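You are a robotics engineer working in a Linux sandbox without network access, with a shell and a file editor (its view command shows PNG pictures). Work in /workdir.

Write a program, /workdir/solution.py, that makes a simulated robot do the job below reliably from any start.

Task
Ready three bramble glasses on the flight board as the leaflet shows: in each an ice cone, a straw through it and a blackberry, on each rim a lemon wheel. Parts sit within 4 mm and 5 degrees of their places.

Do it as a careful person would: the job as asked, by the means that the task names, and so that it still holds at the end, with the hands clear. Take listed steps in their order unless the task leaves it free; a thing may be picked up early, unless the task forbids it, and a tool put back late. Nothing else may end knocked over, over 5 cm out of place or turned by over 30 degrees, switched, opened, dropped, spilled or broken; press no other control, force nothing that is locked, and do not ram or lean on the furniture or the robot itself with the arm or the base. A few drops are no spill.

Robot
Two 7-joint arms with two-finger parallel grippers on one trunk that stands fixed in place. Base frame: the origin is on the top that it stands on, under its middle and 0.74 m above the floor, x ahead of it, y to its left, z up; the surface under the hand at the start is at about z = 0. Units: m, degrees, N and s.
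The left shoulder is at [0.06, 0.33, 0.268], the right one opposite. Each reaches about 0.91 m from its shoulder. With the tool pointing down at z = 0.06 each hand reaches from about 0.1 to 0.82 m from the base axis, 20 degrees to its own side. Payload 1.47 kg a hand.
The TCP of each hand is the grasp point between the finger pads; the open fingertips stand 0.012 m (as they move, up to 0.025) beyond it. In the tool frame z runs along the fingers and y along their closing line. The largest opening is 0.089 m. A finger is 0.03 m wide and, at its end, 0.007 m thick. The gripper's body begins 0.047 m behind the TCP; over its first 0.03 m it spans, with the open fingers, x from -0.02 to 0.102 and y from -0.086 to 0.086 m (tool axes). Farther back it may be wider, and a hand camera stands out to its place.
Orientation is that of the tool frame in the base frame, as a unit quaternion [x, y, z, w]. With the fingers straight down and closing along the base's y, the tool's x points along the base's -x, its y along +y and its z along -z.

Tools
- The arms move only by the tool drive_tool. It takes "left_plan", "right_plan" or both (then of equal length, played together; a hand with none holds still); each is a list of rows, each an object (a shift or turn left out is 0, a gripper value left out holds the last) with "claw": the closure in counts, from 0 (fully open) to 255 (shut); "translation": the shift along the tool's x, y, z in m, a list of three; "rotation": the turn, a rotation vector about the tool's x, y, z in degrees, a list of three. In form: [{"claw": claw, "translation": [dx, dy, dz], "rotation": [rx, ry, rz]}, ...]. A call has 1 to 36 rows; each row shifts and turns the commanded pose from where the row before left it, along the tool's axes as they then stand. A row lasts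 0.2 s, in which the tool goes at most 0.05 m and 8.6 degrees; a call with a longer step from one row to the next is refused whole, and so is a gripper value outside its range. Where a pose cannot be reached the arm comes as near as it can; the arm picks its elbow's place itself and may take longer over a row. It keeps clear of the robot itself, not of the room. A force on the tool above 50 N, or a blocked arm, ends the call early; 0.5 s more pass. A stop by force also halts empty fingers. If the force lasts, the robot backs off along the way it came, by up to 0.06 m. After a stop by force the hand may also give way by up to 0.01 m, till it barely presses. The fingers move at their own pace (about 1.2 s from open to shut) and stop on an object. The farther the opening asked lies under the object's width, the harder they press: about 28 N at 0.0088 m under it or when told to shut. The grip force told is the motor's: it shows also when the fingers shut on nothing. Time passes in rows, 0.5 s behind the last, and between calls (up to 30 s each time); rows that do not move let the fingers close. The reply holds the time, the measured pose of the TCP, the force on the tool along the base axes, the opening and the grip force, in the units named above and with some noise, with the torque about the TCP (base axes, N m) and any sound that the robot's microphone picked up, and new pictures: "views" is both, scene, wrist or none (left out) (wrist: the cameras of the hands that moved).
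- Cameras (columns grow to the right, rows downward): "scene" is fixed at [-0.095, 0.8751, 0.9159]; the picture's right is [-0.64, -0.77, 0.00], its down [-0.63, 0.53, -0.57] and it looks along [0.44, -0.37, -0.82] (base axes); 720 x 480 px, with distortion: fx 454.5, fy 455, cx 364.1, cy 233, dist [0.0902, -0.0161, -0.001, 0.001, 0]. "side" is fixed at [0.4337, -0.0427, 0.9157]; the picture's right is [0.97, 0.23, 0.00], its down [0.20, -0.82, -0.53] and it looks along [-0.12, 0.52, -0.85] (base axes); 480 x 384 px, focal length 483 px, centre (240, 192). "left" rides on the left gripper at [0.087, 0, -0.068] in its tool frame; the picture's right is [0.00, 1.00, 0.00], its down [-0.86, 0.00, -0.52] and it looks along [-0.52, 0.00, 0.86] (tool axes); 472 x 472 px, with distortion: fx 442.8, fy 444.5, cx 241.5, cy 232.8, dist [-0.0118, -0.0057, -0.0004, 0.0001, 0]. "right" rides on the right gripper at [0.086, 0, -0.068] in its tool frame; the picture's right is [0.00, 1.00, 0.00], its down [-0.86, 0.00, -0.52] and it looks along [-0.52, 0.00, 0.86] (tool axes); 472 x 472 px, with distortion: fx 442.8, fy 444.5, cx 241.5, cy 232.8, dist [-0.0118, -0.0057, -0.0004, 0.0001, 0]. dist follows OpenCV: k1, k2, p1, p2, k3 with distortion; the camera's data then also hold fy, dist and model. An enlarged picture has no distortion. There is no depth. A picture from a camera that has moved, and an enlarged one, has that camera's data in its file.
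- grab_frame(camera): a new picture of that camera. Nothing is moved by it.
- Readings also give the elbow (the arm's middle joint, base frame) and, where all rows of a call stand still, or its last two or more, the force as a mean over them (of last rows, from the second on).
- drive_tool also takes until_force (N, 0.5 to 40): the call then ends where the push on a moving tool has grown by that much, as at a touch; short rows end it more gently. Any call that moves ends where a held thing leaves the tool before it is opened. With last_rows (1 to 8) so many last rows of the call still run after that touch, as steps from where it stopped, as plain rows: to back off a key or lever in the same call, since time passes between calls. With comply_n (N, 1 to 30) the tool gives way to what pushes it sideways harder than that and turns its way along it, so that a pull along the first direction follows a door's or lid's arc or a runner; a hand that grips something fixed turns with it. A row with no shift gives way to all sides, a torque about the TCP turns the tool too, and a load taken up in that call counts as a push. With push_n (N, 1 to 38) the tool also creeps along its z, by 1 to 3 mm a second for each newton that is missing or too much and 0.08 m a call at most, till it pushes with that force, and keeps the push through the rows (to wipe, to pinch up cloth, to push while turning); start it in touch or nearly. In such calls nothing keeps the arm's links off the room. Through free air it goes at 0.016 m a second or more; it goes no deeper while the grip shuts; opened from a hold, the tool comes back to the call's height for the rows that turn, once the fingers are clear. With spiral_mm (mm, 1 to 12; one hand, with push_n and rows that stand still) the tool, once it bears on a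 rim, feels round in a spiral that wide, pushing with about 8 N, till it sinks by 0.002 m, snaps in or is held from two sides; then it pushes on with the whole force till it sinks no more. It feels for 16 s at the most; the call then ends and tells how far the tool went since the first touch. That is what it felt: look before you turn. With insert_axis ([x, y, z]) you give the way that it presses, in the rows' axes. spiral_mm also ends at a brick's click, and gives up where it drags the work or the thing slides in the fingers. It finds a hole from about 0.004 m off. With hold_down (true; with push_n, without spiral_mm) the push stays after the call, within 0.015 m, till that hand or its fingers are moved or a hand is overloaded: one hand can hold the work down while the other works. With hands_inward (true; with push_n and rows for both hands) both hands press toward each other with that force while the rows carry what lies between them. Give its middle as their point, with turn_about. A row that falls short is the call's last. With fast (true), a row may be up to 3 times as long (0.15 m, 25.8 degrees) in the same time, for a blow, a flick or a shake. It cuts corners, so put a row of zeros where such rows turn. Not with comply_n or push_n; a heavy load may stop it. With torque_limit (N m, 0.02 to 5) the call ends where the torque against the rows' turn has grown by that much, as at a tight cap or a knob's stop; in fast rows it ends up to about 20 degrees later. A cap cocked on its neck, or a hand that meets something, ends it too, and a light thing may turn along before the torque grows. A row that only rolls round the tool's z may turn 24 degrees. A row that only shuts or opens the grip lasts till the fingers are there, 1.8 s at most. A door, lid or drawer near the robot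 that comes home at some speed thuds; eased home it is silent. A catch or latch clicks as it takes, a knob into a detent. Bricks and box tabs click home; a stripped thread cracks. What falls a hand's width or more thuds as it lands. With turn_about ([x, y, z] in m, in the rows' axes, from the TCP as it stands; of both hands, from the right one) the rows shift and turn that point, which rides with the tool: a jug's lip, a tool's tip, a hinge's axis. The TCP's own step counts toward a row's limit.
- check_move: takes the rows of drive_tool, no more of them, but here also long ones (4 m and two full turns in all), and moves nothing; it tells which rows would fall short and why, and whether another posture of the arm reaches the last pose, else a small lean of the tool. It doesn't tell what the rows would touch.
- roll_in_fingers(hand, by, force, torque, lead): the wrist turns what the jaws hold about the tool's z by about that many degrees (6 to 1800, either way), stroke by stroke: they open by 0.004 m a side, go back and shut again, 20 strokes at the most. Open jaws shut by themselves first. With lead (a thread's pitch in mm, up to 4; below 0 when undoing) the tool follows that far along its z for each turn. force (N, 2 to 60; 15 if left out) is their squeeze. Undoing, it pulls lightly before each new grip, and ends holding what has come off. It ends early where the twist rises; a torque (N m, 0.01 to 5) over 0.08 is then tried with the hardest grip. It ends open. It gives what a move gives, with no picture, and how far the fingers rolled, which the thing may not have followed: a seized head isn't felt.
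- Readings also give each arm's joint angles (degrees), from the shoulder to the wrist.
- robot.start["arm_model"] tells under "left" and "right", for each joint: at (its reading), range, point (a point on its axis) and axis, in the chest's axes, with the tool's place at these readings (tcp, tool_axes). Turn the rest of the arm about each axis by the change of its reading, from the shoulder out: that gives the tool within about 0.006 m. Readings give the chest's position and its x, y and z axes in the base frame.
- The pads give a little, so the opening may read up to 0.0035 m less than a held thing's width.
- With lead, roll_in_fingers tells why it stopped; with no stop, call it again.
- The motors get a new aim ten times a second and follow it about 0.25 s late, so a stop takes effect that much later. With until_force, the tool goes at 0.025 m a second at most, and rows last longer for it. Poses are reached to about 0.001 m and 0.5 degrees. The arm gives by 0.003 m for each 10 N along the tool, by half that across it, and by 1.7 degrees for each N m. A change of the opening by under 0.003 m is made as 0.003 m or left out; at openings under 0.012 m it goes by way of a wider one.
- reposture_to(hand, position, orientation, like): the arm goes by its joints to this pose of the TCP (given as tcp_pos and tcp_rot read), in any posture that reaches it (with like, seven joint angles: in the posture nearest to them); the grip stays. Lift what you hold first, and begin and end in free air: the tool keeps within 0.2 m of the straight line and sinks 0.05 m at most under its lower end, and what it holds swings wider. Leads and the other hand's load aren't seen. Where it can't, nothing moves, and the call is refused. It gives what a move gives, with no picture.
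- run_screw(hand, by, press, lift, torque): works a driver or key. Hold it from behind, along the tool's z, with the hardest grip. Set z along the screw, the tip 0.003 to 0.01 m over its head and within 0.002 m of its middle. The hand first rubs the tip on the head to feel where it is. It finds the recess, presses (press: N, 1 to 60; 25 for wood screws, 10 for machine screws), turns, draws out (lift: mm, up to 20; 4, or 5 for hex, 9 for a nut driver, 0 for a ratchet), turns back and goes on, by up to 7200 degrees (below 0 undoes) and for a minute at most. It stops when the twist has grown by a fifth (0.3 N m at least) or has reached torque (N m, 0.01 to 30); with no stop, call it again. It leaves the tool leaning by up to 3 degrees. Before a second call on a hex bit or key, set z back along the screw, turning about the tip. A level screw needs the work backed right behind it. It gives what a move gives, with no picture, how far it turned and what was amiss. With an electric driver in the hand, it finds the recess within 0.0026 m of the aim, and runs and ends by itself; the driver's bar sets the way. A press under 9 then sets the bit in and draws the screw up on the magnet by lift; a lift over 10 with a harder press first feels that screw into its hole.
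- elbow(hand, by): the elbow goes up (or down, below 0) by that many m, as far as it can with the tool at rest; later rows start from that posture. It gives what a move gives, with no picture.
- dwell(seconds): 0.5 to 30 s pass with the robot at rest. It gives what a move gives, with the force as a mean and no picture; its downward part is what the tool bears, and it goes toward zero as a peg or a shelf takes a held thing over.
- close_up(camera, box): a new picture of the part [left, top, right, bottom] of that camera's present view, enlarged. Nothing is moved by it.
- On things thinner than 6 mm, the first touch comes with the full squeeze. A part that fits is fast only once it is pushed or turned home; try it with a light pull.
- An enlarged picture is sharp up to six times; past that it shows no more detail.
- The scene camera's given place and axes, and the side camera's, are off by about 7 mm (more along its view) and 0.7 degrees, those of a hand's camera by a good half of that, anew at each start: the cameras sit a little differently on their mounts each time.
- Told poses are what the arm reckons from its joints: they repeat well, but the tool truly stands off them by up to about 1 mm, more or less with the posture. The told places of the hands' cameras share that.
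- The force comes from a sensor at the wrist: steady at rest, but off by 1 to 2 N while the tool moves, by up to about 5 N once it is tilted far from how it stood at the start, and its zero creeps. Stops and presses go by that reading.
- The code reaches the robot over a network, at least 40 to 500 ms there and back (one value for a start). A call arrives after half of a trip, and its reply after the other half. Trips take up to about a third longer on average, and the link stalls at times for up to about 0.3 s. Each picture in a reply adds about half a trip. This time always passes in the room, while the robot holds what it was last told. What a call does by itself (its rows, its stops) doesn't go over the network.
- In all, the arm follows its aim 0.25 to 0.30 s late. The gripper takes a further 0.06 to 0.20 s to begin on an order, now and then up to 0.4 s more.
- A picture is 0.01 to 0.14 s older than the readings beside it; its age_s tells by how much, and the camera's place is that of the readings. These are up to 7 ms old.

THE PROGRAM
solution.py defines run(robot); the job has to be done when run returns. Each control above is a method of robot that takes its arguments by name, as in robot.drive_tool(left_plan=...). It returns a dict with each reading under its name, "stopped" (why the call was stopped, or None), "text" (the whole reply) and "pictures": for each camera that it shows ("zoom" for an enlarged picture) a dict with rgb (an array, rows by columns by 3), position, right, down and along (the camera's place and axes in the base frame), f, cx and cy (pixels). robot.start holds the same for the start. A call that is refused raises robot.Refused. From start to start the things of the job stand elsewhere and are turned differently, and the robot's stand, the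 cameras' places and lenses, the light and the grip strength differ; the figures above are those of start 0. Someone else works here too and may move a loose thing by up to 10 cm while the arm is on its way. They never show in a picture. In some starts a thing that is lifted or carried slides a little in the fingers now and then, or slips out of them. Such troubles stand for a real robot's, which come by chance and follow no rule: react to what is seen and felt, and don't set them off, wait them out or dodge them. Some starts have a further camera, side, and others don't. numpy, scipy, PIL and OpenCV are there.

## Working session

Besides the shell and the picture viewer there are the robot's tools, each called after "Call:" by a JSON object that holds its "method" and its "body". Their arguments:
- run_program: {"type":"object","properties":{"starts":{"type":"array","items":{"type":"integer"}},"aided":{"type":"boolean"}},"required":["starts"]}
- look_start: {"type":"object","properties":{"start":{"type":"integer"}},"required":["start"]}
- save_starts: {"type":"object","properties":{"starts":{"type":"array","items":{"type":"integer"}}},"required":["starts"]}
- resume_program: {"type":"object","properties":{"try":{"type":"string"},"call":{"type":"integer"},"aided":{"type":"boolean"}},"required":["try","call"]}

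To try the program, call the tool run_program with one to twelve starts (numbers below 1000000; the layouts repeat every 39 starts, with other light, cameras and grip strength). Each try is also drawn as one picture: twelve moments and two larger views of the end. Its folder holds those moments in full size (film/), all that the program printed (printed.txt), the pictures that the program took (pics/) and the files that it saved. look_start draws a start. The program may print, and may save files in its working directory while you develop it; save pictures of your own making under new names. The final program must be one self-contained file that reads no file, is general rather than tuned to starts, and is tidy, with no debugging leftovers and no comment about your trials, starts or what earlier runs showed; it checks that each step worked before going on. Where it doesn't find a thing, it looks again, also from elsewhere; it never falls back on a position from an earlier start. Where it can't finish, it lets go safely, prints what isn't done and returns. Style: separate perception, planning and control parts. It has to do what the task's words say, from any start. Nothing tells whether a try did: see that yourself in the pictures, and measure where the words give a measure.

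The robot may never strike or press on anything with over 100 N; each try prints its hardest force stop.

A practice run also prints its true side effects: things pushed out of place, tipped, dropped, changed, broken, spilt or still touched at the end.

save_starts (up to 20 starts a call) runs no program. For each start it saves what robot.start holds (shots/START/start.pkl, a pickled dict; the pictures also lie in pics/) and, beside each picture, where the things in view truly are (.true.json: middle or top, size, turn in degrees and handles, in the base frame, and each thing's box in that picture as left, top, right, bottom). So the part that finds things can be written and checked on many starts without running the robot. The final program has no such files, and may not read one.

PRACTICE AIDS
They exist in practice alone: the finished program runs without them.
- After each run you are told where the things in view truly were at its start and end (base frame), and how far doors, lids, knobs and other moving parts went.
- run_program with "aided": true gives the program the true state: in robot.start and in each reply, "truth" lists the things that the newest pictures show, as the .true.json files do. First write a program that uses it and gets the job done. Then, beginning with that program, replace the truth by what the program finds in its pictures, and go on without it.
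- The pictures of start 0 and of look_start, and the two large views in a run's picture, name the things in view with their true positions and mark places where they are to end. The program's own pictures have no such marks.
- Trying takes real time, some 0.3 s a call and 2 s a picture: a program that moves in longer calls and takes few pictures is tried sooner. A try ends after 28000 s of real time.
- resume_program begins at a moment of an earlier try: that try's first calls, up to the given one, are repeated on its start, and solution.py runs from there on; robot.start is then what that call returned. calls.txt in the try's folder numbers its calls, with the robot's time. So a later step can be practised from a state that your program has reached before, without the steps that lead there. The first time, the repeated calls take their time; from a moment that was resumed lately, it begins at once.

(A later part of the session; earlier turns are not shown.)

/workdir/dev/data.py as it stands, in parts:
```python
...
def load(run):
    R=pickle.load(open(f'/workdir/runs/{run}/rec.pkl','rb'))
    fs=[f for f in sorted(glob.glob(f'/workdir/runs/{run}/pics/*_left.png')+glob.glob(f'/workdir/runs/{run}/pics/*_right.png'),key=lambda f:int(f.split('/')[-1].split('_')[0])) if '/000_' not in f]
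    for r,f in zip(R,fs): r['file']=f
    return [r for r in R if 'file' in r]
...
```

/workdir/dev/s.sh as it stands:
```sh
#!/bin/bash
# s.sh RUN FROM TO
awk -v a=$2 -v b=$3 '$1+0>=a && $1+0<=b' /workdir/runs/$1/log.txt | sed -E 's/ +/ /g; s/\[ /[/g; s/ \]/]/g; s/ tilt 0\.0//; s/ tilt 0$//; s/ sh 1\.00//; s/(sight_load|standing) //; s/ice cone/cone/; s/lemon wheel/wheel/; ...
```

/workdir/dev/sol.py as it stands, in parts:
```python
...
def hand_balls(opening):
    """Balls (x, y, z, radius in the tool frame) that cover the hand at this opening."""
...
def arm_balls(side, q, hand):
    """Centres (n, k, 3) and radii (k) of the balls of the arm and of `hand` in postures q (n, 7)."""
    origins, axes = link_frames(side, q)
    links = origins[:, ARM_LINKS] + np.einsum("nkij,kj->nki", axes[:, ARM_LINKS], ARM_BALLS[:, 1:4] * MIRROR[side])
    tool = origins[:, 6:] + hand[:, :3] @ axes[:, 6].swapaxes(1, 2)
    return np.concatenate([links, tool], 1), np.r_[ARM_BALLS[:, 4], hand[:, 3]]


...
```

```bash
cd /workdir && cat parts/30_planning.py
```

```text
# ======================================================================================
# Planning: the arm's kinematics, its clearance, postures and routes
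# ======================================================================================

SHOULDER = {"left": np.array([0.06, 0.33, 0.268]), "right": np.array([0.06, -0.33, 0.268])}
MIRROR = {"left": np.array([1.0, -1.0, 1.0]), "right": np.ones(3)}
JOINT_SIGN = {"left": np.array([-1.0, 1, -1, 1, -1, 1, -1]), "right": np.ones(7)}
JOINT_LOW = np.radians([-175, -116, -175, 30, -175, 6, -175])     # the wrist is never bent through straight
JOINT_HIGH = np.radians([175, 118, 175, 181, 175, 178, 175])
UPPER_ARM = np.array([0.0525, 0.0, 0.293])
FOREARM = np.array([-0.0775, 0.0, 0.3425])
WRIST_TO_TCP = np.array([-0.076, 0.0, 0.247])
CAMERA_IN_TOOL = np.array([0.087, 0.0, -0.068])
CAMERA_SLANT = np.radians(31.1)
FULL_OPENING = 0.0888
COLUMN_RADIUS, COLUMN_TOP = 0.066, 0.31
CARRY_TILT = np.radians(10)

# Balls that cover the right arm's links: link, centre in the link's frame, radius.
ARM_BALLS = np.array([
    [1, 0, .066, .04, .055], [1, 0, .062, .11, .055], [1, 0, 0, .16, .05],
    [2, 0, 0, .22, .052], [2, .0525, .01, .293, .056],
    [3, 0, -.072, 0, .05], [3, -.035, -.072, .045, .048], [3, -.07, -.066, .09, .048],
    [3, -.0775, 0, .1, .047], [3, -.0775, 0, .145, .045], [3, -.0775, 0, .19, .044],
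    [4, 0, -.025, -.12, .037], [4, 0, -.055, -.08, .035], [4, 0, -.06, -.04, .035], [4, 0, -.06, 0, .038],
    [5, 0, 0, 0, .042], [5, -.076, 0, -.02, .044], [5, -.076, 0, .025, .042], [5, -.076, 0, .07, .042]])
ARM_LINKS = ARM_BALLS[:, 0].astype(int)
MAST_BALLS = np.array([[0.05, 0, 0.06, 0.04], [0, 0, 0.04, 0.055], [-0.12, 0, 0.78, 0.12]]
                      + [[-0.2 * z + 0.01, 0, z, 0.04] for z in np.arange(0.1, 0.72, 0.05)])


def fingertip_reach(opening):
    """How far the fingertips stand beyond the TCP at this opening."""
    swing = (opening / 2 - 0.0095) / 0.055
    return 0.025 - 0.055 * (1 - np.sqrt(1 - swing ** 2))


def hand_balls(opening):
    """Balls (x, y, z, radius in the tool frame) that cover the hand at this opening."""
    half, tip, share = opening / 2, fingertip_reach(opening), opening / FULL_OPENING
    joint = np.array([0, half + 0.012, tip - 0.048])
    knuckle = np.array([0, 0.048 + 0.032 * share, -0.039 - 0.031 * share ** 1.3])
    finger = ([[x, half + 0.0035, tip - 0.005, 0.005] for x in (-0.011, 0, 0.011)]
              + [[x, half + 0.006, tip - d, 0.008] for x in (-0.008, 0.008) for d in (0.018, 0.032)]
              + [[*joint, 0.014], [*(joint + knuckle) / 2, 0.011], [*knuckle, 0.011]]
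              + [[x, y, -0.058, 0.012] for x in (-0.009, 0.017) for y in (0.007, 0.024, 0.042)]
              + [[0.004, 0.026, -0.072, 0.026], [0, 0.02, -0.105, 0.034], [0, 0.012, -0.14, 0.038]])
    middle = [[0.004, 0, -0.071, 0.025], [-0.043, 0, -0.092, 0.021], [-0.043, 0, -0.11, 0.021],
              [0.091, 0, -0.083, 0.02], [0.05, 0, -0.115, 0.011], [0.068, 0, -0.104, 0.011]]
    return np.vstack([finger, np.array(finger) * [1, -1, 1, 1], middle])


def link_frames(side, q):
    """Origins (..., 7, 3) and axes (..., 7, 3, 3) of the links; the last is the tool."""
    q = np.asarray(q) * JOINT_SIGN[side]
    axes, r = [], np.eye(3)
    for k in range(7):
        r = r @ (rot_y(q[..., k]) if k % 2 else rot_z(q[..., k] + np.pi * (k == 6)))
        axes.append(r)
    shoulder = np.broadcast_to(SHOULDER[side], q.shape[:-1] + (3,))
    elbow = shoulder + axes[2] @ UPPER_ARM
    wrist = elbow + axes[3] @ FOREARM
    tcp = wrist + axes[5] @ WRIST_TO_TCP
    return np.stack([shoulder] * 3 + [elbow, wrist, wrist, tcp], -2), np.stack(axes, -3)


def postures(side, pos, rot):
    """Joint angles (n, 7) that put the tool at this pose, one set for each few degrees of wrist roll."""
    q7 = np.radians(np.arange(-168.0, 169.0, 4.0))
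    r6 = rot @ rot_z(-q7 - np.pi)
    reach = pos - r6 @ WRIST_TO_TCP - SHOULDER[side]
    a, b = np.linalg.norm(UPPER_ARM), np.linalg.norm(FOREARM)
    found = []
    with np.errstate(invalid="ignore"):
        q4 = (np.arccos(((reach ** 2).sum(1) - a * a - b * b) / (2 * a * b))
              + np.arctan2(UPPER_ARM[0], UPPER_ARM[2]) - np.arctan2(FOREARM[0], FOREARM[2]))
        d4 = rot_y(-q4) @ UPPER_ARM + FOREARM
        d6 = np.einsum("nji,nj->ni", r6, reach)
        spread = np.arccos(d4[:, 2] / np.hypot(d6[:, 0], d6[:, 2]))
        for q6 in -np.arctan2(d6[:, 0], d6[:, 2]) + np.array([spread, -spread]):
            d5 = np.einsum("nij,nj->ni", rot_y(q6), d6)
            q5 = np.arctan2(0, d4[:, 0]) - bearing(d5)
            r3 = r6 @ rot_y(-q6) @ rot_z(-q5) @ rot_y(-q4)
            for s in (1, -1):
                q1 = np.arctan2(s * r3[:, 1, 2], s * r3[:, 0, 2])
                q2 = s * np.arccos(np.clip(r3[:, 2, 2], -1, 1))
                q3 = np.arctan2(s * r3[:, 2, 1], -s * r3[:, 2, 0])
                found.append(np.stack([q1, q2, q3, q4, wrap(q5), wrap(q6), q7], 1))
    q = np.concatenate(found) * JOINT_SIGN[side]
    return q[joint_margin(q) > 0]


def joint_margin(q):
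    return np.minimum(q - JOINT_LOW, JOINT_HIGH - q).min(-1)


def follow(side, q, pos, rot, steps):
    """Postures (steps, n, 7) that the arm's own control takes along straight lines to the poses."""
    origins, axes = link_frames(side, q)
    start, turn = origins[:, 6], rotvec_of(rot @ axes[:, 6].swapaxes(1, 2))
    first, path = axes[:, 6], []
    for share in np.arange(1, steps + 1) / steps:
        for _ in range(2):
            origins, axes = link_frames(side, q)
            joint_axes = np.stack([axes[:, k, :, 2 - k % 2] for k in range(7)], 1) * JOINT_SIGN[side][:, None]
            jacobian = np.concatenate([np.cross(joint_axes, origins[:, 6:] - origins), joint_axes], 2)
            error = np.hstack([start + share * (pos - start) - origins[:, 6],
                               rotvec_of(matrix_of(share * turn) @ first @ axes[:, 6].swapaxes(1, 2))])
            normal = jacobian.swapaxes(1, 2) @ jacobian + 1e-6 * np.eye(6)
            q = q + (jacobian @ np.linalg.solve(normal, error[..., None]))[..., 0]
        path.append(q)


def arm_balls(side, q, hand):
    """Centres (n, k, 3) and radii (k) of the balls of the arm and of `hand` in postures q (n, 7)."""
    origins, axes = link_frames(side, q)
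    links = origins[:, ARM_LINKS] + np.einsum("nkij,kj->nki", axes[:, ARM_LINKS], ARM_BALLS[:, 1:4] * MIRROR[side])
    tool = origins[:, 6:] + hand[:, :3] @ axes[:, 6].swapaxes(1, 2)
    return np.concatenate([links, tool], 1), np.r_[ARM_BALLS[:, 4], hand[:, 3]]


def ball_gaps(centres, radii, others, other_radii):
    """The least gap (n) between two sets of balls."""
    square = ((centres ** 2).sum(-1)[..., None] + (others ** 2).sum(-1)[..., None, :]
              - 2 * centres @ others.swapaxes(-1, -2))
    return (np.sqrt(np.maximum(square, 0)) - radii[:, None] - other_radii).min((-1, -2))


def post_gaps(centres, radii, posts):
    """The least gap (n) between balls and upright cylinders (x, y, radius, top) that stand on the table."""
    out = np.hypot(centres[..., 0, None] - posts[:, 0], centres[..., 1, None] - posts[:, 1]) - posts[:, 2]
    over = centres[..., 2, None] - posts[:, 3]
    gap = np.hypot(np.maximum(out, 0), np.maximum(over, 0)) + np.minimum(np.maximum(out, over), 0)
    return (gap.min(-1) - radii).min(-1)


@dataclass
class Space:
    """What one arm has to keep clear of."""
    side: str
    room: "Room"
    posts: np.ndarray       # the job's things, as upright cylinders
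    other_arm: np.ndarray   # balls

    def room_gap(self, centres, radii):
        gap = self.room.gap(centres, radii)
        return np.minimum(gap, post_gaps(centres, radii, self.posts)) if len(self.posts) else gap

    def hand_gap(self, pos, rot, hand):
        """Clearance (n) of the hand alone at tool poses (n, 3), (n, 3, 3)."""
        centres = pos[:, None] + hand[:, :3] @ rot.swapaxes(1, 2)
        return np.minimum(self.room_gap(centres, hand[:, 3]), self.column_gap(centres, hand[:, 3]) - 0.014)

    def column_gap(self, centres, radii):
        return post_gaps(centres, radii, np.array([[*s[:2], COLUMN_RADIUS, COLUMN_TOP] for s in SHOULDER.values()]))

    def gap(self, q, hand, links_only=False):
        """Clearance (n) of the whole arm in postures (n, 7); `links_only` leaves out hand against room."""
        centres, radii = arm_balls(self.side, q, hand)
        link = np.r_[ARM_LINKS, np.full(len(hand), 6)]
        fixed = np.vstack([MAST_BALLS, self.other_arm])

        def pick(mask):
            return centres[:, mask], radii[mask]

        gaps = [self.room_gap(*pick(link < 6)) - 0.012,
                self.column_gap(*pick((link >= 3) & (link < 6))) + 0.004,
                self.column_gap(*pick(link == 6)) - 0.014,
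                ball_gaps(*pick(link >= 2), fixed[:, :3], fixed[:, 3]) - 0.01,
                ball_gaps(*pick((link == 4) | (link == 5)), *pick(link <= 2)) + 0.002,
                ball_gaps(*pick(link == 6), *pick(link <= 2)) - 0.037,
                ball_gaps(*pick(link == 6), *pick(link == 3)),
                joint_margin(q) * 0.15 - 0.006]
        if not links_only:
            gaps.append(self.room_gap(*pick(link == 6)))
        return np.min(gaps, 0)


@dataclass
class Stand:
    """A way to work at one place: the tool's axes and its places from above down to the work."""
    rot: np.ndarray
    path: list
    cost: float = 0.0
    posture: np.ndarray = None  # at the path's first place
    note: object = None


def tightness(gap):
    """The cost of a clearance."""
    return np.where(gap > 0, 4 * np.exp(-np.maximum(gap, 0) / 0.008), np.inf)


def awkwardness(side, q, now):
    """The cost of postures: far from the present one, or far from elbow up."""
    elbow = link_frames(side, q)[0][:, 3]
    return (0.12 * np.abs(q - now).max(1) + 0.04 * np.abs(q - now).sum(1) + 0.1 * q[:, 2] ** 2
            + 0.05 * q[:, 4] ** 2 + 3 * np.maximum(0.45 - elbow[:, 2], 0) + 0.4 * np.maximum(q[:, 6] ** 2 - 6, 0))


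def best_stands(space, stands, hand, now, count=4):
    """The stands that the arm can take, each with its best posture and cost, the cheapest first."""
    side, seeds, owner = space.side, [], []
    for k, stand in enumerate(stands):
        places = np.concatenate([np.linspace(a, b, 5) for a, b in zip(stand.path, stand.path[1:] or stand.path)])
        stand.cost += float(tightness(space.hand_gap(places, np.array([stand.rot]), hand).min()))
        q = postures(side, stand.path[-1], stand.rot) if np.isfinite(stand.cost) else []
        if len(q):
            seeds.append(q)
            owner += [k] * len(q)
    if not seeds:
        return []
    q, owner = np.concatenate(seeds), np.array(owner)
    base = np.array([s.cost for s in stands])
    order = np.argsort(base[owner] + awkwardness(side, q, now))
    kept, costs = [], []
    for chunk in np.array_split(order, len(order) // 400 + 1):
        gap = space.gap(q[chunk], hand, links_only=True)
        kept += list(chunk[gap > 0])
        costs += list((base[owner[chunk]] + awkwardness(side, q[chunk], now) + tightness(gap))[gap > 0])
        if np.sum(np.array(costs) < base[owner[chunk[-1]]] + awkwardness(side, q[chunk[-1:]], now)[0] + 0.3) > 120:
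            break
    if not kept:
        return []
    kept = np.array(kept)[np.argsort(costs)[:160]]
    q, owner = q[kept], owner[kept]
    gap = space.gap(q, hand, links_only=True)
    rot = np.array([stands[k].rot for k in owner])
    for i in range(len(stands[0].path) - 2, -1, -1):
        place = np.array([stands[k].path[i] for k in owner])
        path = follow(side, q, place, rot, 6)
        for through in path[1::2]:
            gap = np.minimum(gap, space.gap(through, hand, links_only=True))
        jump = np.abs(np.diff(np.concatenate([q[None], path]), axis=0)).max((0, 2))
        q = path[-1]
        gap[(jump > 0.35) | (np.linalg.norm(link_frames(side, q)[0][:, 6] - place, axis=1) > 0.001)] = -1
    cost = base[owner] + awkwardness(side, q, now) + tightness(gap)
    chosen = {}
    for i in np.argsort(cost):
        if np.isfinite(cost[i]) and owner[i] not in chosen and len(chosen) < count:
            stand = stands[owner[i]]
            chosen[owner[i]] = Stand(stand.rot, stand.path, float(cost[i]), q[i], stand.note)
    return list(chosen.values())


def tilts(side, q, upright):
    """How far from the vertical the tool-frame direction `upright` points in postures q (n, 7)."""
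    return np.arccos(np.clip((link_frames(side, q)[1][:, 6] @ upright)[:, 2], -1, 1))


def levelled(side, q, upright):
    """The postures near q (n, 7) that have the TCP at the same place and `upright` vertical."""
    origins, axes = link_frames(side, q)
    turn = np.cross(axes[:, 6] @ upright, UP) / np.sinc(tilts(side, q, upright) / np.pi)[:, None]
    return follow(side, q, origins[:, 6], matrix_of(turn) @ axes[:, 6], 5)[-1]


def plan_route(space, start, goal, hand, upright=None):
    """Postures to pass through from start to goal (the last one), straight in the joints; None if none is found.

    With `upright`, that direction of the tool frame keeps near the vertical all the way."""
    ends = np.array([start, goal])
    end_gaps = space.gap(ends, hand)
    most_tilt = None if upright is None else CARRY_TILT + tilts(space.side, ends, upright).max()

    def way(a, b):
        if upright is None or tilts(space.side, np.linspace(a, b, 12), upright).max() < most_tilt / 2:
            return [b]
        between = np.linspace(a, b, int(np.abs(b - a).max() / 0.7) + 3)[1:-1]
        return list(levelled(space.side, between, upright)) + [b]

    def clear(a, b, margin):
        stops = [a] + way(a, b)
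        q = np.concatenate([np.linspace(c, d, int(np.abs(d - c).max() / 0.04) + 2) for c, d in zip(stops, stops[1:])])
        if upright is not None and tilts(space.side, q, upright).max() > most_tilt:
            return False
        to_ends = np.abs(q[:, None] - ends).max(2)
        need = np.minimum(margin, (end_gaps - 0.003 + 0.02 * to_ends).min(1))
        coarse = slice(None, None, 5)
        return (space.gap(q[coarse], hand) > need[coarse]).all() and (space.gap(q, hand) > need).all()

    def shortened(route, margin):
        out, i = [], 0
        while i < len(route) - 1:
            j = next(j for j in range(len(route) - 1, i, -1) if j == i + 1 or clear(route[i], route[j], margin))
            out += way(route[i], route[j])
            i = j
        return out

    rng = np.random.default_rng(0)
    origins, axes = link_frames(space.side, ends)
    raised = [follow(space.side, ends, origins[:, 6] + rise * UP, axes[:, 6], 6)[-1] for rise in (0.06, 0.14)]
    for margin in (0.025, 0.012):
        for via in [[]] + [[r[0]] for r in raised] + [[r[1]] for r in raised] + [list(r) for r in raised]:
            route = [start] + via + [goal]
            if all(clear(a, b, margin) for a, b in zip(route, route[1:])):
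                return shortened(route, margin)
        trees = [[(start, None)], [(goal, None)]]
        for attempt in range(300):
            spread = 0.25 + attempt / 250
            samples = start + rng.uniform(-0.1, 1.1, (24, 1)) * (goal - start) + rng.normal(0, spread, (24, 7))
            samples = samples[link_frames(space.side, samples)[1][:, 6, 2, 2] < -0.6]
            if upright is not None and len(samples):
                samples = levelled(space.side, samples, upright)
            if len(samples):
                samples = samples[space.gap(samples, hand) > margin + 0.005]
            if not len(samples):
                continue
            joined = []
            for tree in trees:
                near = np.argsort([np.linalg.norm(node - samples[0]) for node, _ in tree])[:2]
                parent = next((i for i in near if clear(tree[i][0], samples[0], margin)), None)
                if parent is not None:
                    tree.append((samples[0], parent))
                    joined.append(tree)
            if len(joined) == 2:
                halves = []
                for tree in trees:
                    half, i = [], len(tree) - 1
                    while i is not None:
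                        half.append(tree[i][0])
                        i = tree[i][1]
                    halves.append(half)
                return shortened(halves[0][::-1] + halves[1][1:], margin)
    return None


def hops(side, start, goal):
    """A straight joint move cut into pieces over which the tool keeps near a straight line."""
    for count in range(1, 9):
        q = np.linspace(start, goal, 8 * count + 1)
        tcp = link_frames(side, q)[0][:, 6]
        pieces = [tcp[8 * k:8 * k + 9] for k in range(count)]
        if all(np.linalg.norm(p - np.linspace(p[0], p[-1], 9), axis=1).max() < 0.09
               and p[:, 2].min() > min(p[0, 2], p[-1, 2]) - 0.025 for p in pieces):
            break
    return list(q[8::8])
```

```bash
cd /workdir && grep -n "room" runs/052_start34/log.txt; grep -n "blocked" runs/052_start34/calls.txt | cut -c1-400 | head -8; sed -n '/^class Room/,/^def /p' parts/2*.py
```

```text
27: 109 room 0.54 0.67 -0.38 mount [ 3.7 -2.7 -2.4  8.  -1.9  2.7]
class Room:
    """The free space over the table, as far as it was seen: between the side wall, the easels and the back wall."""
    EASEL_SLOPE, EASEL_TOP, CLUTTER_TOP, HOLDER_TOP = 0.57, 0.3, 0.19, 0.03
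    PLAN = Grid((0.1, -1.0), (0.85, 1.3), 0.005)
    XS, YS = (low + 0.005 * np.arange(count) for low, count in zip(PLAN.low, PLAN.shape))

    def __init__(self):
        self.wall_y = 0.48
        self.back_x = 0.66
        self.free_x = np.full(len(self.YS), 0.47)   # for each y, how far ahead the table is free
        self.clutter_y = 2.0                        # to the right of this, unknown things may stand

    def measure(self, views):
        """Widens the free space to where the bare wood ends; small things that stand on the wood do not end it."""
        plans = np.array([self.PLAN.warp(view, view.channel("wood"), 0) for view in views])
        bare = ndimage.binary_opening(np.nan_to_num(plans).max(0) > 0.5, np.ones((3, 3)))
        self.wall_y = self.YS[bare[self.XS < 0.45].mean(0) > 0.3].max(initial=self.wall_y)
        self.back_x = self.XS[bare.sum(1) > 10].max(initial=self.back_x + 0.02) - 0.02
        ahead = self.XS > 0.4
        blocked = cv2.morphologyEx(np.uint8(~bare), cv2.MORPH_OPEN, np.ones((25, 25), np.uint8))[ahead]
        seen = np.isfinite(plans).any(0)[ahead]
        ends = blocked.argmax(0)
        known = seen[ends, np.arange(len(ends))] & blocked.any(0)
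        self.free_x = np.where(known, self.XS[ahead][ends], np.maximum(self.XS[ahead][ends], self.free_x))
        self.free_x[self.YS > self.wall_y - 0.02] = self.back_x

    def admits(self, point):
        """Whether a part could stand here."""
        return point[0] < np.interp(point[1], self.YS, self.free_x) and point[1] < self.wall_y

    def gap(self, centres, radii):
        """The least gap (n) between balls (n, k, 3) and the room. Only thin parts may come down to the table."""
        x, y, z = centres[..., 0], centres[..., 1], centres[..., 2]
        column = np.clip(np.round((y - self.YS[0]) / self.PLAN.cell).astype(int), 0, len(self.YS) - 1)
        free_x = ndimage.minimum_filter1d(self.free_x, 13)[column]
        easel = np.maximum((free_x + self.EASEL_SLOPE * z - x) / np.hypot(1, self.EASEL_SLOPE), z - self.EASEL_TOP)
        clutter = np.maximum(y - self.clutter_y, z - self.CLUTTER_TOP)
        floor = z - np.where(radii >= 0.02, self.HOLDER_TOP, -0.03)
        gap = np.min([self.wall_y - y, self.back_x - x, easel, clutter, floor], 0)
        return (gap - radii).min(-1)


def find_standing(kind, views, grid, room):
```

View /workdir/runs/052_start34/film.png

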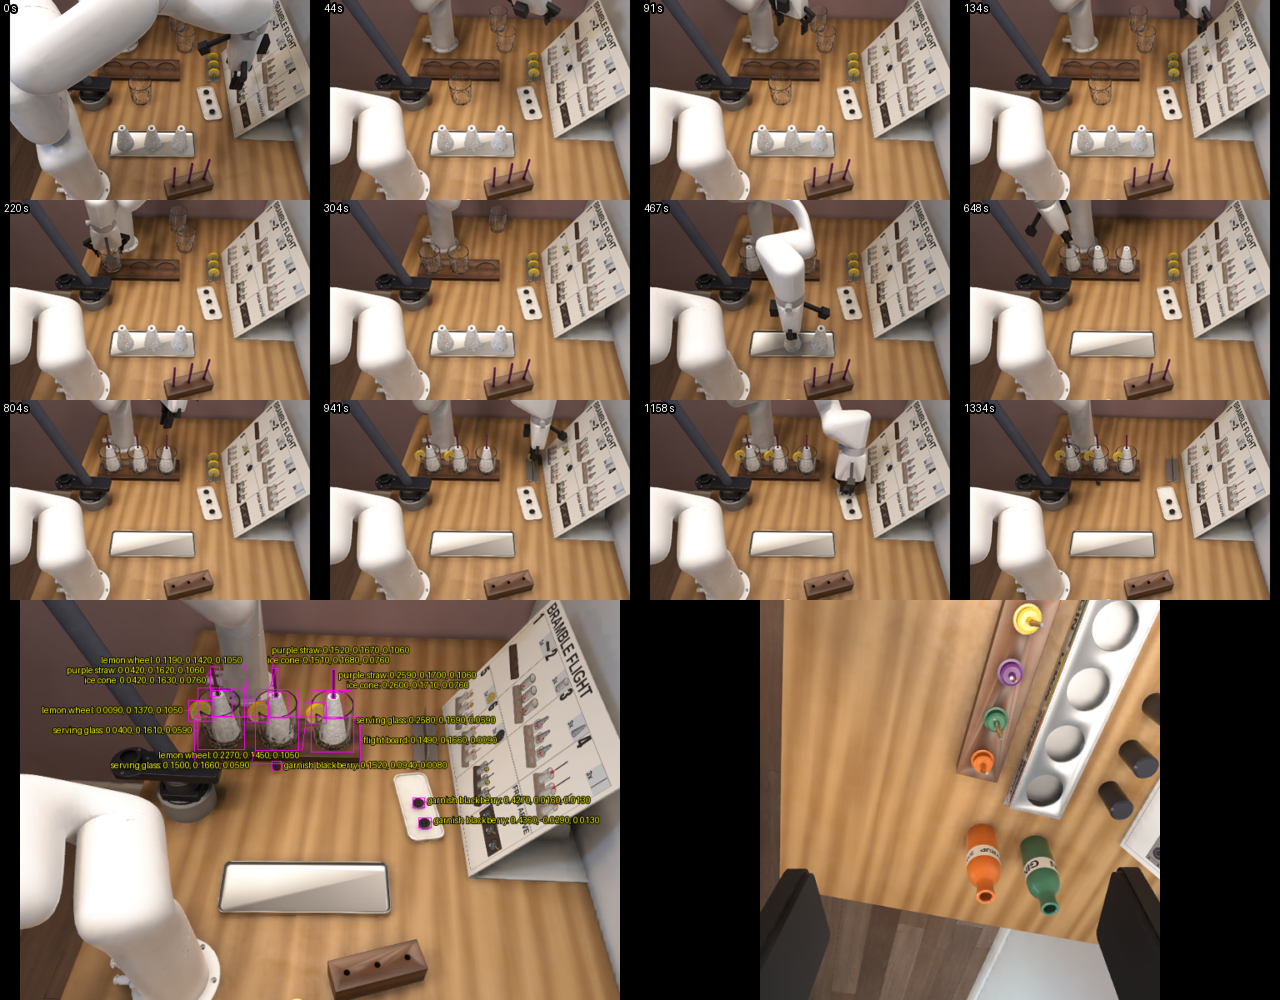

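```bash
cd /workdir && sed -n '690,693p;838,840p;891,893p;938,940p;972,980p' runs/052_start34/calls.txt | cut -c1-330; cat dev/state.py | head -50; cat dev/plantest.py
```

```text
690 867.4 s grab_frame
691 869.6 s drive_tool
692 870.9 s reposture_to
693 871.8 s drive_tool
838 1050.5 s reposture_to
839 1052.9 s reposture_to
840 1054.5 s reposture_to
891 1120.5 s reposture_to
892 1123.0 s reposture_to
893 1124.6 s reposture_to
938 1180.7 s reposture_to
939 1182.4 s reposture_to
940 1184.0 s reposture_to
972 1219.9 s grab_frame
973 1223.3 s reposture_to
974 1225.0 s reposture_to
975 1226.5 s reposture_to
976 1228.5 s reposture_to
977 1228.6 s check_move
978 1228.8 s grab_frame
979 1231.4 s drive_tool
980 1234.1 s reposture_to
# usage: state.py RUN CALL  -> dev/st.py (scene at that call, from the truth seen so far)
from data import *
import re,pprint
run,n=sys.argv[1],int(sys.argv[2])
R=load(run); cam=Camera(); cam.wood=R[-1]['wood']; cam.mount=R[-1]['mount']
room=Room(); room.measure([view(r,cam) for r in R if 'find_wall' in r['tag'] or 'sweep' in r['tag']][:14])
log=open(f'/workdir/runs/{run}/log.txt').read()
room.wall_y,room.back_x,room.clutter_y=map(float,re.search(r'room (\S+) (\S+) (\S+)',log).groups())
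E=pickle.load(open(f'/workdir/runs/{run}/end.pkl','rb'))
T={}
for r in R:
    if r['n']>n: break
    for t in r['truth']:
        if t['name'] in NAMES and t['centre'][2]<NAMES[t['name']].final_height+.012:
            L=T.setdefault(t['name'],[]); L[:]=[o for o in L if level_distance(o['centre'],t['centre'])>.015]+[t]
parts=[]
for name,L in T.items():
    k=NAMES[name]; on=[t for t in L if min(level_distance(t['centre'],E['board'][0]+i*SEAT_PITCH*heading(E['board'][1])) for i in(-1,0,1))<.045]
    off=[t for t in L if t not in on]
    parts+=[(k.name,t['centre'],t['yaw']) for t in on+(off[len(on)-3:] if len(on)<3 else [])]
S=dict(mount=cam.mount.tolist(),wood=cam.wood.tolist(),room=(room.wall_y,room.back_x,room.clutter_y,room.free_x.round(3).tolist()),board=(E['board'][0].tolist(),E['board'][1]),direction=E['direction'],parts=parts)
open('/workdir/dev/st.py','w').write('STATE='+repr(S)+'''
def restore(robot):
    j=Job(robot); s=j.scene; S=STATE; c=j.hand.camera; c.mount,c.wood=np.array(S['mount']),np.array(S['wood'])
    r=s.room; r.wall_y,r.back_x,r.clutter_y,f=S['room']; r.free_x=np.array(f)
    s.set_board(Part(BOARD,standing(*S['board']))); s.direction=S['direction']
    for name,c,yaw in S['parts']:
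        k=[k for k in KINDS if k.name==name][0]; p=Part(k,standing(c,np.radians(yaw)))
        st=min(s.stations,key=lambda st:level_distance(st.seat,c))
        if level_distance(st.seat,c)<.045: st.parts[k]=p
        else: s.stock.append(p)
    return j
''')
print(len(parts),'parts')
import sys,time,os; os.chdir('/workdir'); sys.path.insert(0,'dev')
import sol; from sol import *; from lay import truth; import pickle
NAMES={'serving glass':GLASS,'ice cone':CONE,'purple straw':STRAW,'lemon wheel':WHEEL,'garnish blackberry':BERRY}
rng=np.random.default_rng(int(os.environ.get('SEED',0)))
def room_of(T,r):
    cy=np.mean([t['centre'][1] for t in T['ice cone']]); r.wall_y=cy+.71
    fx=max(max(t['centre'][0] for t in T['lemon wheel']),max(t['centre'][0] for t in T['garnish blackberry']))+.05
    r.back_x=fx+.17; r.free_x[:]=r.back_x; r.free_x[(r.YS>cy+.04)&(r.YS<cy+.48)]=fx; r.free_x[r.YS<cy-.2]=fx
    r.clutter_y=min(t['centre'][1] for t in T['purple straw'])-.06
class FH(Hand):
    def __init__(s,rig,side): s.side=side; s.camera=Camera(); s.q=np.radians(rig.reply[side+'_joint angles']); s.o=FULL_OPENING
    pos=property(lambda s:link_frames(s.side,s.q)[0][6]); rot=property(lambda s:link_frames(s.side,s.q)[1][6]); posture=property(lambda s:s.q); opening=property(lambda s:s.o)
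    def reposture(s,q): s.q=q
    def can_reach(s,p): return True
    def move(s,pos,rot=None,speed=0):
        s.q=follow(s.side,s.q[None],pos[None],(s.rot if rot is None else rot)[None],4)[-1,0]
        if joint_margin(s.q)<0: EV.append('LIMIT')
    def settle_finely(s,p,r,d): s.move(p,r)
    def feel_toward(s,p,*a): s.move(p); return False
    def set_opening(s,o): s.o=o; return o
    def view(s): return V(s.pose)
class V:
    def __init__(s,t): s.tool=t
    def among(s,p): return s
sol.Hand=FH
Handler.sight=lambda *a:True; Handler.learn_skew=lambda *a:None
def sl(s,v):
    s.held=Pose(s.held.pos+rng.normal(0,.0004,3),s.held.rot); s.load.pose=v.tool@s.held
Handler.sight_load=sl
def close(s,g): s.hand.o=np.mean(g.holds); return True
Handler.close=close
def lower(s,t): s.hand.move(t.pos,t.rot); EV.append('%s%d'%(s.hand.side[0],round(np.degrees(np.arcsin(-t.rot[2,0]))))); return True
Handler.lower=lower
sol.fit_gripped=lambda p,v:Fit(p.pose,1,1,[]); sol.flat_of=lambda t,w,l:(EV.append('f30') if l>.3 else 0,rng.uniform(-.26,.26))[1]
def inspect(s,st,kinds):
    side=s.scene.yaw+kinds[-1].bearing; sides=(side-1.1,side+1.1) if kinds[-1].offset else (None,None)
    n=len(s.look_twice(at_height(st.seat,.11),.22,(.45,.3,.6),sides))
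    if n<2: EV.append('VIEWS%d'%n)
    return []
Scout.inspect=inspect
def orient(s):
    n=len(s.look_round_board()); s.oriented=True
    if n<4: EV.append('orient%d'%n)
Scout.orient=orient
def survey(s):
    room_of(T,s.room); b=T['flight board'][0]; s.scene.set_board(Part(BOARD,standing(b['centre'],np.radians(b['yaw']))))
    s.scene.stock=[Part(k,standing(t['centre'],np.radians(t['yaw']))) for n,k in NAMES.items() for t in T[n]]; orient(s)
Scout.survey=survey
Job.true_cone=lambda s,st:s.worker.handler.shift_cone(st,.001*heading(rng.uniform(0,6.3)))
Job.let_berry_down=lambda s,st:s.worker.handler.shift_cone(st,.001*heading(s.scene.yaw+BERRY.bearing+np.pi+CONE_FLAT))
Scout.take_stock=lambda *a:None
_rec=Job.recover
def rec(s,k,sb,*a):
    import traceback; EV.append('<%s:%s>'%(s.worker.hand.side[0],[f.name for f in traceback.extract_tb(sb.__traceback__) if f.name not in('install','attempt','travel','go_to_best','<lambda>')][:2])); _rec(s,k,sb,*a)
Job.recover=rec
_ins=Job.install
def ins(s,k,st):
    if st is s.scene.stations[0]: EV.append('|')
    _ins(s,k,st)
Job.install=ins
class R:
    Refused=KeyError
for s in map(int,sys.argv[1:]):
    T=truth(s); R.start=pickle.load(open(f'shots/{s}/start.pkl','rb')); EV=[]; t0=time.time()
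    try: Job(R).run()
    except Exception as e: import traceback; EV.append('CRASH '+traceback.format_exc()[-300:])
    print(s,' '.join(EV).replace("'",''),'%ds'%(time.time()-t0),flush=True)
```

```bash
cd /workdir && cat > solution.py <<'E'
import numpy as np
def run(robot):
    s=robot.start
    print(s['left_joint angles'],s['left_elbow'],s['left_tcp_pos'],s['text'][:600])
    robot.grab_frame(camera='scene')
E
ls runs/052_start34/; python3 - <<'E'
import pickle,numpy as np
R=pickle.load(open('/workdir/runs/052_start34/rec.pkl','rb'))
for r in R:
    if r['n'] in (690,836,978,972): print(r['n'],np.degrees(r['q']).round())
E
```

```text
calls.txt
end.pkl
film
film.png
log.txt
pics
printed.txt
rec.pkl
solution.py
690 [146. -83. -28. 162. -32.  96.  47.]
836 [ 37.   0.  -5. 138.  23.  36. -76.]
972 [ 54.   0. -21. 137.  23.  37. -79.]
978 [150. -94. -31. 165. -32. 106.  26.]
```

Call:
{"method": "resume_program", "body": {"try": "052_start34", "call": 692, "aided": true}}

```text
start 34: the program ran to its end; ended at 871 s after 1 calls; force stops 0; side effects: none; picture: runs/053_start34/film.png
truly, at the start (base frame, m): flight board middle [0.149, 0.166, 0.009], turned 2.0 degrees; serving glass middle [0.174, 0.021, 0.048], turned 62.0 degrees; ice cone middle [0.144, -0.175, 0.054], turned -87.0 degrees; purple straw middle [0.308, -0.32, 0.088], turned -72.0 degrees; garnish blackberry middle [0.419, 0.061, 0.013], turned 1.0 degrees; lemon wheel middle [0.449, 0.235, 0.032], turned 0.0 degrees; serving glass middle [0.333, 0.319, 0.048], turned 42.0 degrees; ice cone middle [0.234, -0.17, 0.054], turned -17.0 degrees; purple straw middle [0.35, -0.306, 0.088], turned -72.0 degrees; garnish blackberry middle [0.427, 0.016, 0.013],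 turned 10.0 degrees; lemon wheel middle [0.449, 0.19, 0.032], turned 0.0 degrees; serving glass middle [0.296, 0.459, 0.048], turned 39.0 degrees; ice cone middle [0.323, -0.164, 0.054], turned 53.0 degrees; purple straw middle [0.393, -0.292, 0.088], turned -72.0 degrees; garnish blackberry middle [0.436, -0.029, 0.013], turned 19.0 degrees; lemon wheel middle [0.449, 0.145, 0.032], turned 0.0 degrees
truly, at the end (base frame, m): flight board middle [0.149, 0.166, 0.009], turned 2.0 degrees; serving glass middle [0.04, 0.161, 0.059], turned -46.0 degrees; ice cone middle [0.042, 0.163, 0.076], turned 110.0 degrees; purple straw middle [0.042, 0.162, 0.106], turned 99.0 degrees; garnish blackberry middle [0.419, 0.061, 0.013], turned 1.0 degrees; lemon wheel middle [0.449, 0.235, 0.032], turned 0.0 degrees; serving glass middle [0.15, 0.166, 0.059], turned 55.0 degrees; ice cone middle [0.151, 0.168, 0.076], turned 79.0 degrees; purple straw middle [0.152, 0.167, 0.106], turned -118.0 degrees; garnish blackberry middle [0.427, 0.016, 0.013], turned 10.0 degrees; lemon wheel middle [0.449, 0.19, 0.032], turned 0.0 degrees; serving glass middle [0.258, 0.169, 0.059], turned -48.0 degrees; ice cone middle [0.26, 0.171, 0.076], turned 79.0 degrees; purple straw middle [0.259, 0.17, 0.106], turned -111.0 degrees; garnish blackberry middle [0.436, -0.029, 0.013], turned 19.0 degrees; lemon wheel middle [0.009, 0.137, 0.105], turned -143.0 degrees
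[144.6, -79.4, -28.6, 157.0, -28.9, 93.9, 46.1] [0.3029, 0.471, 0.3671] [0.0359, 0.136, 0.2543] clock: 870.9
left_tcp_pos: [0.0359, 0.136, 0.2543]
left_tcp_rot: [0.721, -0.691, 0.003, 0.051]
left_wrist_force: [-0.6, 0.1, 0.2]
left_moment: [0.01, -0.07, 0.01]
left_opening: 0.024
left_finger_force: 0.0
left_joint angles: [144.6, -79.4, -28.6, 157.0, -28.9, 93.9, 46.1]
left_elbow: [0.3029, 0.471, 0.3671]
right_tcp_pos: [0.1385, -0.6185, 0.4679]
right_tcp_rot: [0.609, 0.793, -0.001, 0.001]
right_wrist_force: [-0.1, 0.9, -0.1]
right_moment: [-0.14, -0.02, 0.0]
right_opening: 0.0888
right_finger_force: 0.0
right_joint angles: [18.7, -54.2, -37.2, 98.6, -36.1, 123.4, -132.2]
right_elbow: [-0.13
```

```bash
cd /workdir && ls runs/053_start34/pics; python3 - <<'E'
import sys; sys.path.insert(0,'/workdir/dev')
from sol import *
np.set_printoptions(precision=3,suppress=True)
for q in ([144.6, -79.4, -28.6, 157.0, -28.9, 93.9, 46.1],[146,-83,-28,162,-32,96,47],[150,-94,-31,165,-32,106,26]):
    c,r=arm_balls('left',np.radians([q]),hand_balls(.024))
    print(np.c_[c[0,:8],c[0,:8,1]+r[:8]])
E
```

```text
747_scene.json
747_scene.png
[[0.054 0.407 0.275 0.462]
 [0.112 0.443 0.288 0.498]
 [0.188 0.421 0.297 0.471]
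 [0.236 0.455 0.308 0.507]
 [0.297 0.478 0.372 0.534]
 [0.344 0.424 0.333 0.474]
 [0.329 0.384 0.371 0.432]
 [0.311 0.348 0.412 0.396]]
[[0.056 0.407 0.273 0.462]
 [0.116 0.442 0.281 0.497]
 [0.192 0.419 0.287 0.469]
 [0.241 0.452 0.295 0.504]
 [0.305 0.476 0.354 0.532]
 [0.349 0.419 0.316 0.469]
 [0.331 0.38  0.354 0.428]
 [0.31  0.345 0.394 0.393]]
[[0.062 0.407 0.265 0.462]
 [0.124 0.439 0.26  0.494]
 [0.198 0.41  0.257 0.46 ]
 [0.25  0.44  0.253 0.492]
 [0.325 0.462 0.298 0.518]
 [0.358 0.4   0.255 0.45 ]
 [0.342 0.363 0.297 0.411]
 [0.324 0.332 0.341 0.38 ]]
```

View /workdir/runs/053_start34/pics/747_scene.png

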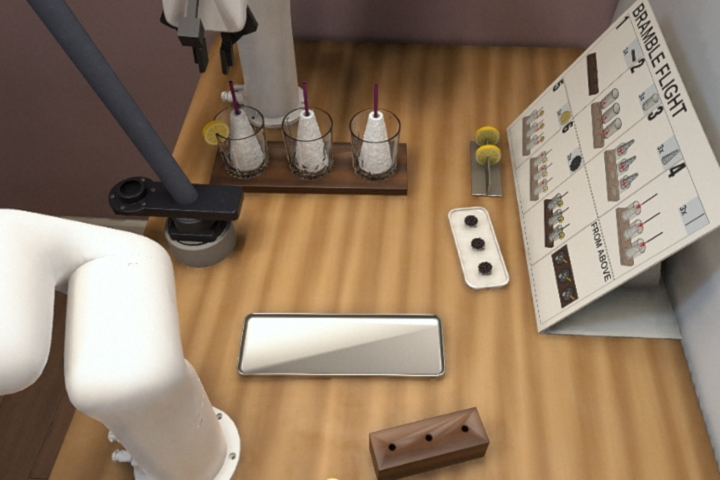

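```bash
cd /workdir && dev/s.sh 052_start34 950 980 160; grep -c DROPPED runs/0{49,50,52}*/log.txt; grep -h -B3 -A1 "DROPPED" runs/0{49,50}*/log.txt | cut -c1-150 | head -50
```

```text
 952 travel cost 8.3 approach
 956 v179 approach berry q 0.71 moved [-0.5 -0.2 0.] ERR [0.2 0.6 0.] tilt 0 yaw -2
 960 v180 approach berry q 0.56 moved [-0.5 -0.3 0.] ERR [-0.3 0.3 0.] tilt 0 yaw -1
 964 feel False [0.4 0.4 -0.1] [-0.5 -0.9 -0.3] lean -15
 969 closed 22.4 mm 0.6 N lean -15 t=1217
 970 v181 take gripped berry q 0.47 sh 0.84 moved [-0.1 0.3 0.] ERR [-0.4 0.7 0.] tilt 0 yaw -1
 972 v182 held berry q 0.57 sh 0.85 moved [-0. 0. -0.2] tilt 0.2 ERR [-0.4 0.2 -0.5] tilt 0 yaw -1
 973 !! reposture_to None ['heard: thud'] [198.5 24.2 208.1]
 974 refusal reposture_to reposture_to was refused: it found no way there; nothing moved ['reposture', 'hop', 'travel']
 977 travel cost 7.6 put
 978 v183 held berry q 0.11 UNC moved [0.1 -0.1 -7.1] tilt 15.0 ERR [-100. 93.1 171.1] tilt 62 yaw 42
 978 v183 put glass q 0.63 sh 0.89 moved [-0.5 -0.1 0.] ERR [0.1 1.2 0.]
 979 !! drive_tool stopped in row 4 (left hand): the arm was blocked (upper arm on something outside); the commanded pose is now the measured one [] [48.2 183.9
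 979 SETBACK in move Setback the left hand was stopped: stopped in row 4 (left hand): the arm was blocked (upper arm on something outside); the commanded pose i
 979 SETBACK in put Setback the left hand was stopped: stopped in row 4 (left hand): the arm was blocked (upper arm on something outside); the commanded pose is
runs/049_start11/log.txt:0
runs/049_start15/log.txt:0
runs/049_start26/log.txt:2
runs/049_start4/log.txt:1
runs/050_start17/log.txt:1
runs/050_start26/log.txt:0
runs/050_start34/log.txt:0
runs/050_start6/log.txt:0
runs/052_start17/log.txt:0
runs/052_start26/log.txt:0
runs/052_start3/log.txt:0
runs/052_start34/log.txt:0
 180   feel False [-0.3 -0.   0.4] [ 0.4 -0.3 -0.4] lean 0
 181   closed 81.2 mm 28.0 N lean 0
 182   v54 take gripped glass q 0.63 sh 0.23 moved [-0.2  0.7  0. ] tilt 0.0 ERR [-0.5  1.5  0. ] tilt 0
 183    DROPPED drive_tool stopped in row 6 (left hand): the held t [468.6 408.5 176. ]
 183   SETBACK in move Dropped the part has slipped out of the fingers
--
 410   closed 28.8 mm 27.7 N lean 0
 411   v91 take gripped ice cone q 0.45 sh 0.96 moved [-0.   0.1 -0. ] tilt 0.0 ERR [-0.2  1.3 -0. ] tilt 0
 411   v91 learn_skew gripped ice cone q 0.45 sh 0.96 moved [-0.   0.1 -0. ] tilt 0.0 ERR [-0.2  1.3 -0. ] tilt 0
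 412    DROPPED drive_tool stopped in row 5 (right hand): the held  [ 470.3 -200.4  174. ]
 412   SETBACK in move Dropped the part has slipped out of the fingers
--
 234   closed 29.2 mm 27.9 N lean 15
 235   v60 take gripped ice cone q 0.47 sh 0.96 moved [0.5 0.4 0. ] tilt 0.0 ERR [-0.1  0.5  0. ] tilt 0
 235   v60 learn_skew gripped ice cone q 0.47 sh 0.96 moved [0.5 0.4 0. ] tilt 0.0 ERR [-0.1  0.5  0. ] tilt 0
 236    DROPPED drive_tool stopped in row 6 (left hand): the held t [228.4 240.2 192.4]
 236   SETBACK in move Dropped the part has slipped out of the fingers
--
 343   closed 28.9 mm 27.8 N lean 0
 344   v74 take gripped ice cone q 0.44 sh 0.96 moved [-0.  -0.4 -0. ] tilt 0.0 ERR [-0.3 -1.7 -0. ] tilt 0
 344   v74 learn_skew gripped ice cone q 0.44 sh 0.96 moved [-0.  -0.4 -0. ] tilt 0.0 ERR [-0.3 -1.7 -0. ] tilt 0
 345    DROPPED drive_tool stopped in row 7 (left hand): the held t [462.9 292.7 215.7]
 345   SETBACK in move Dropped the part has slipped out of the fingers
```

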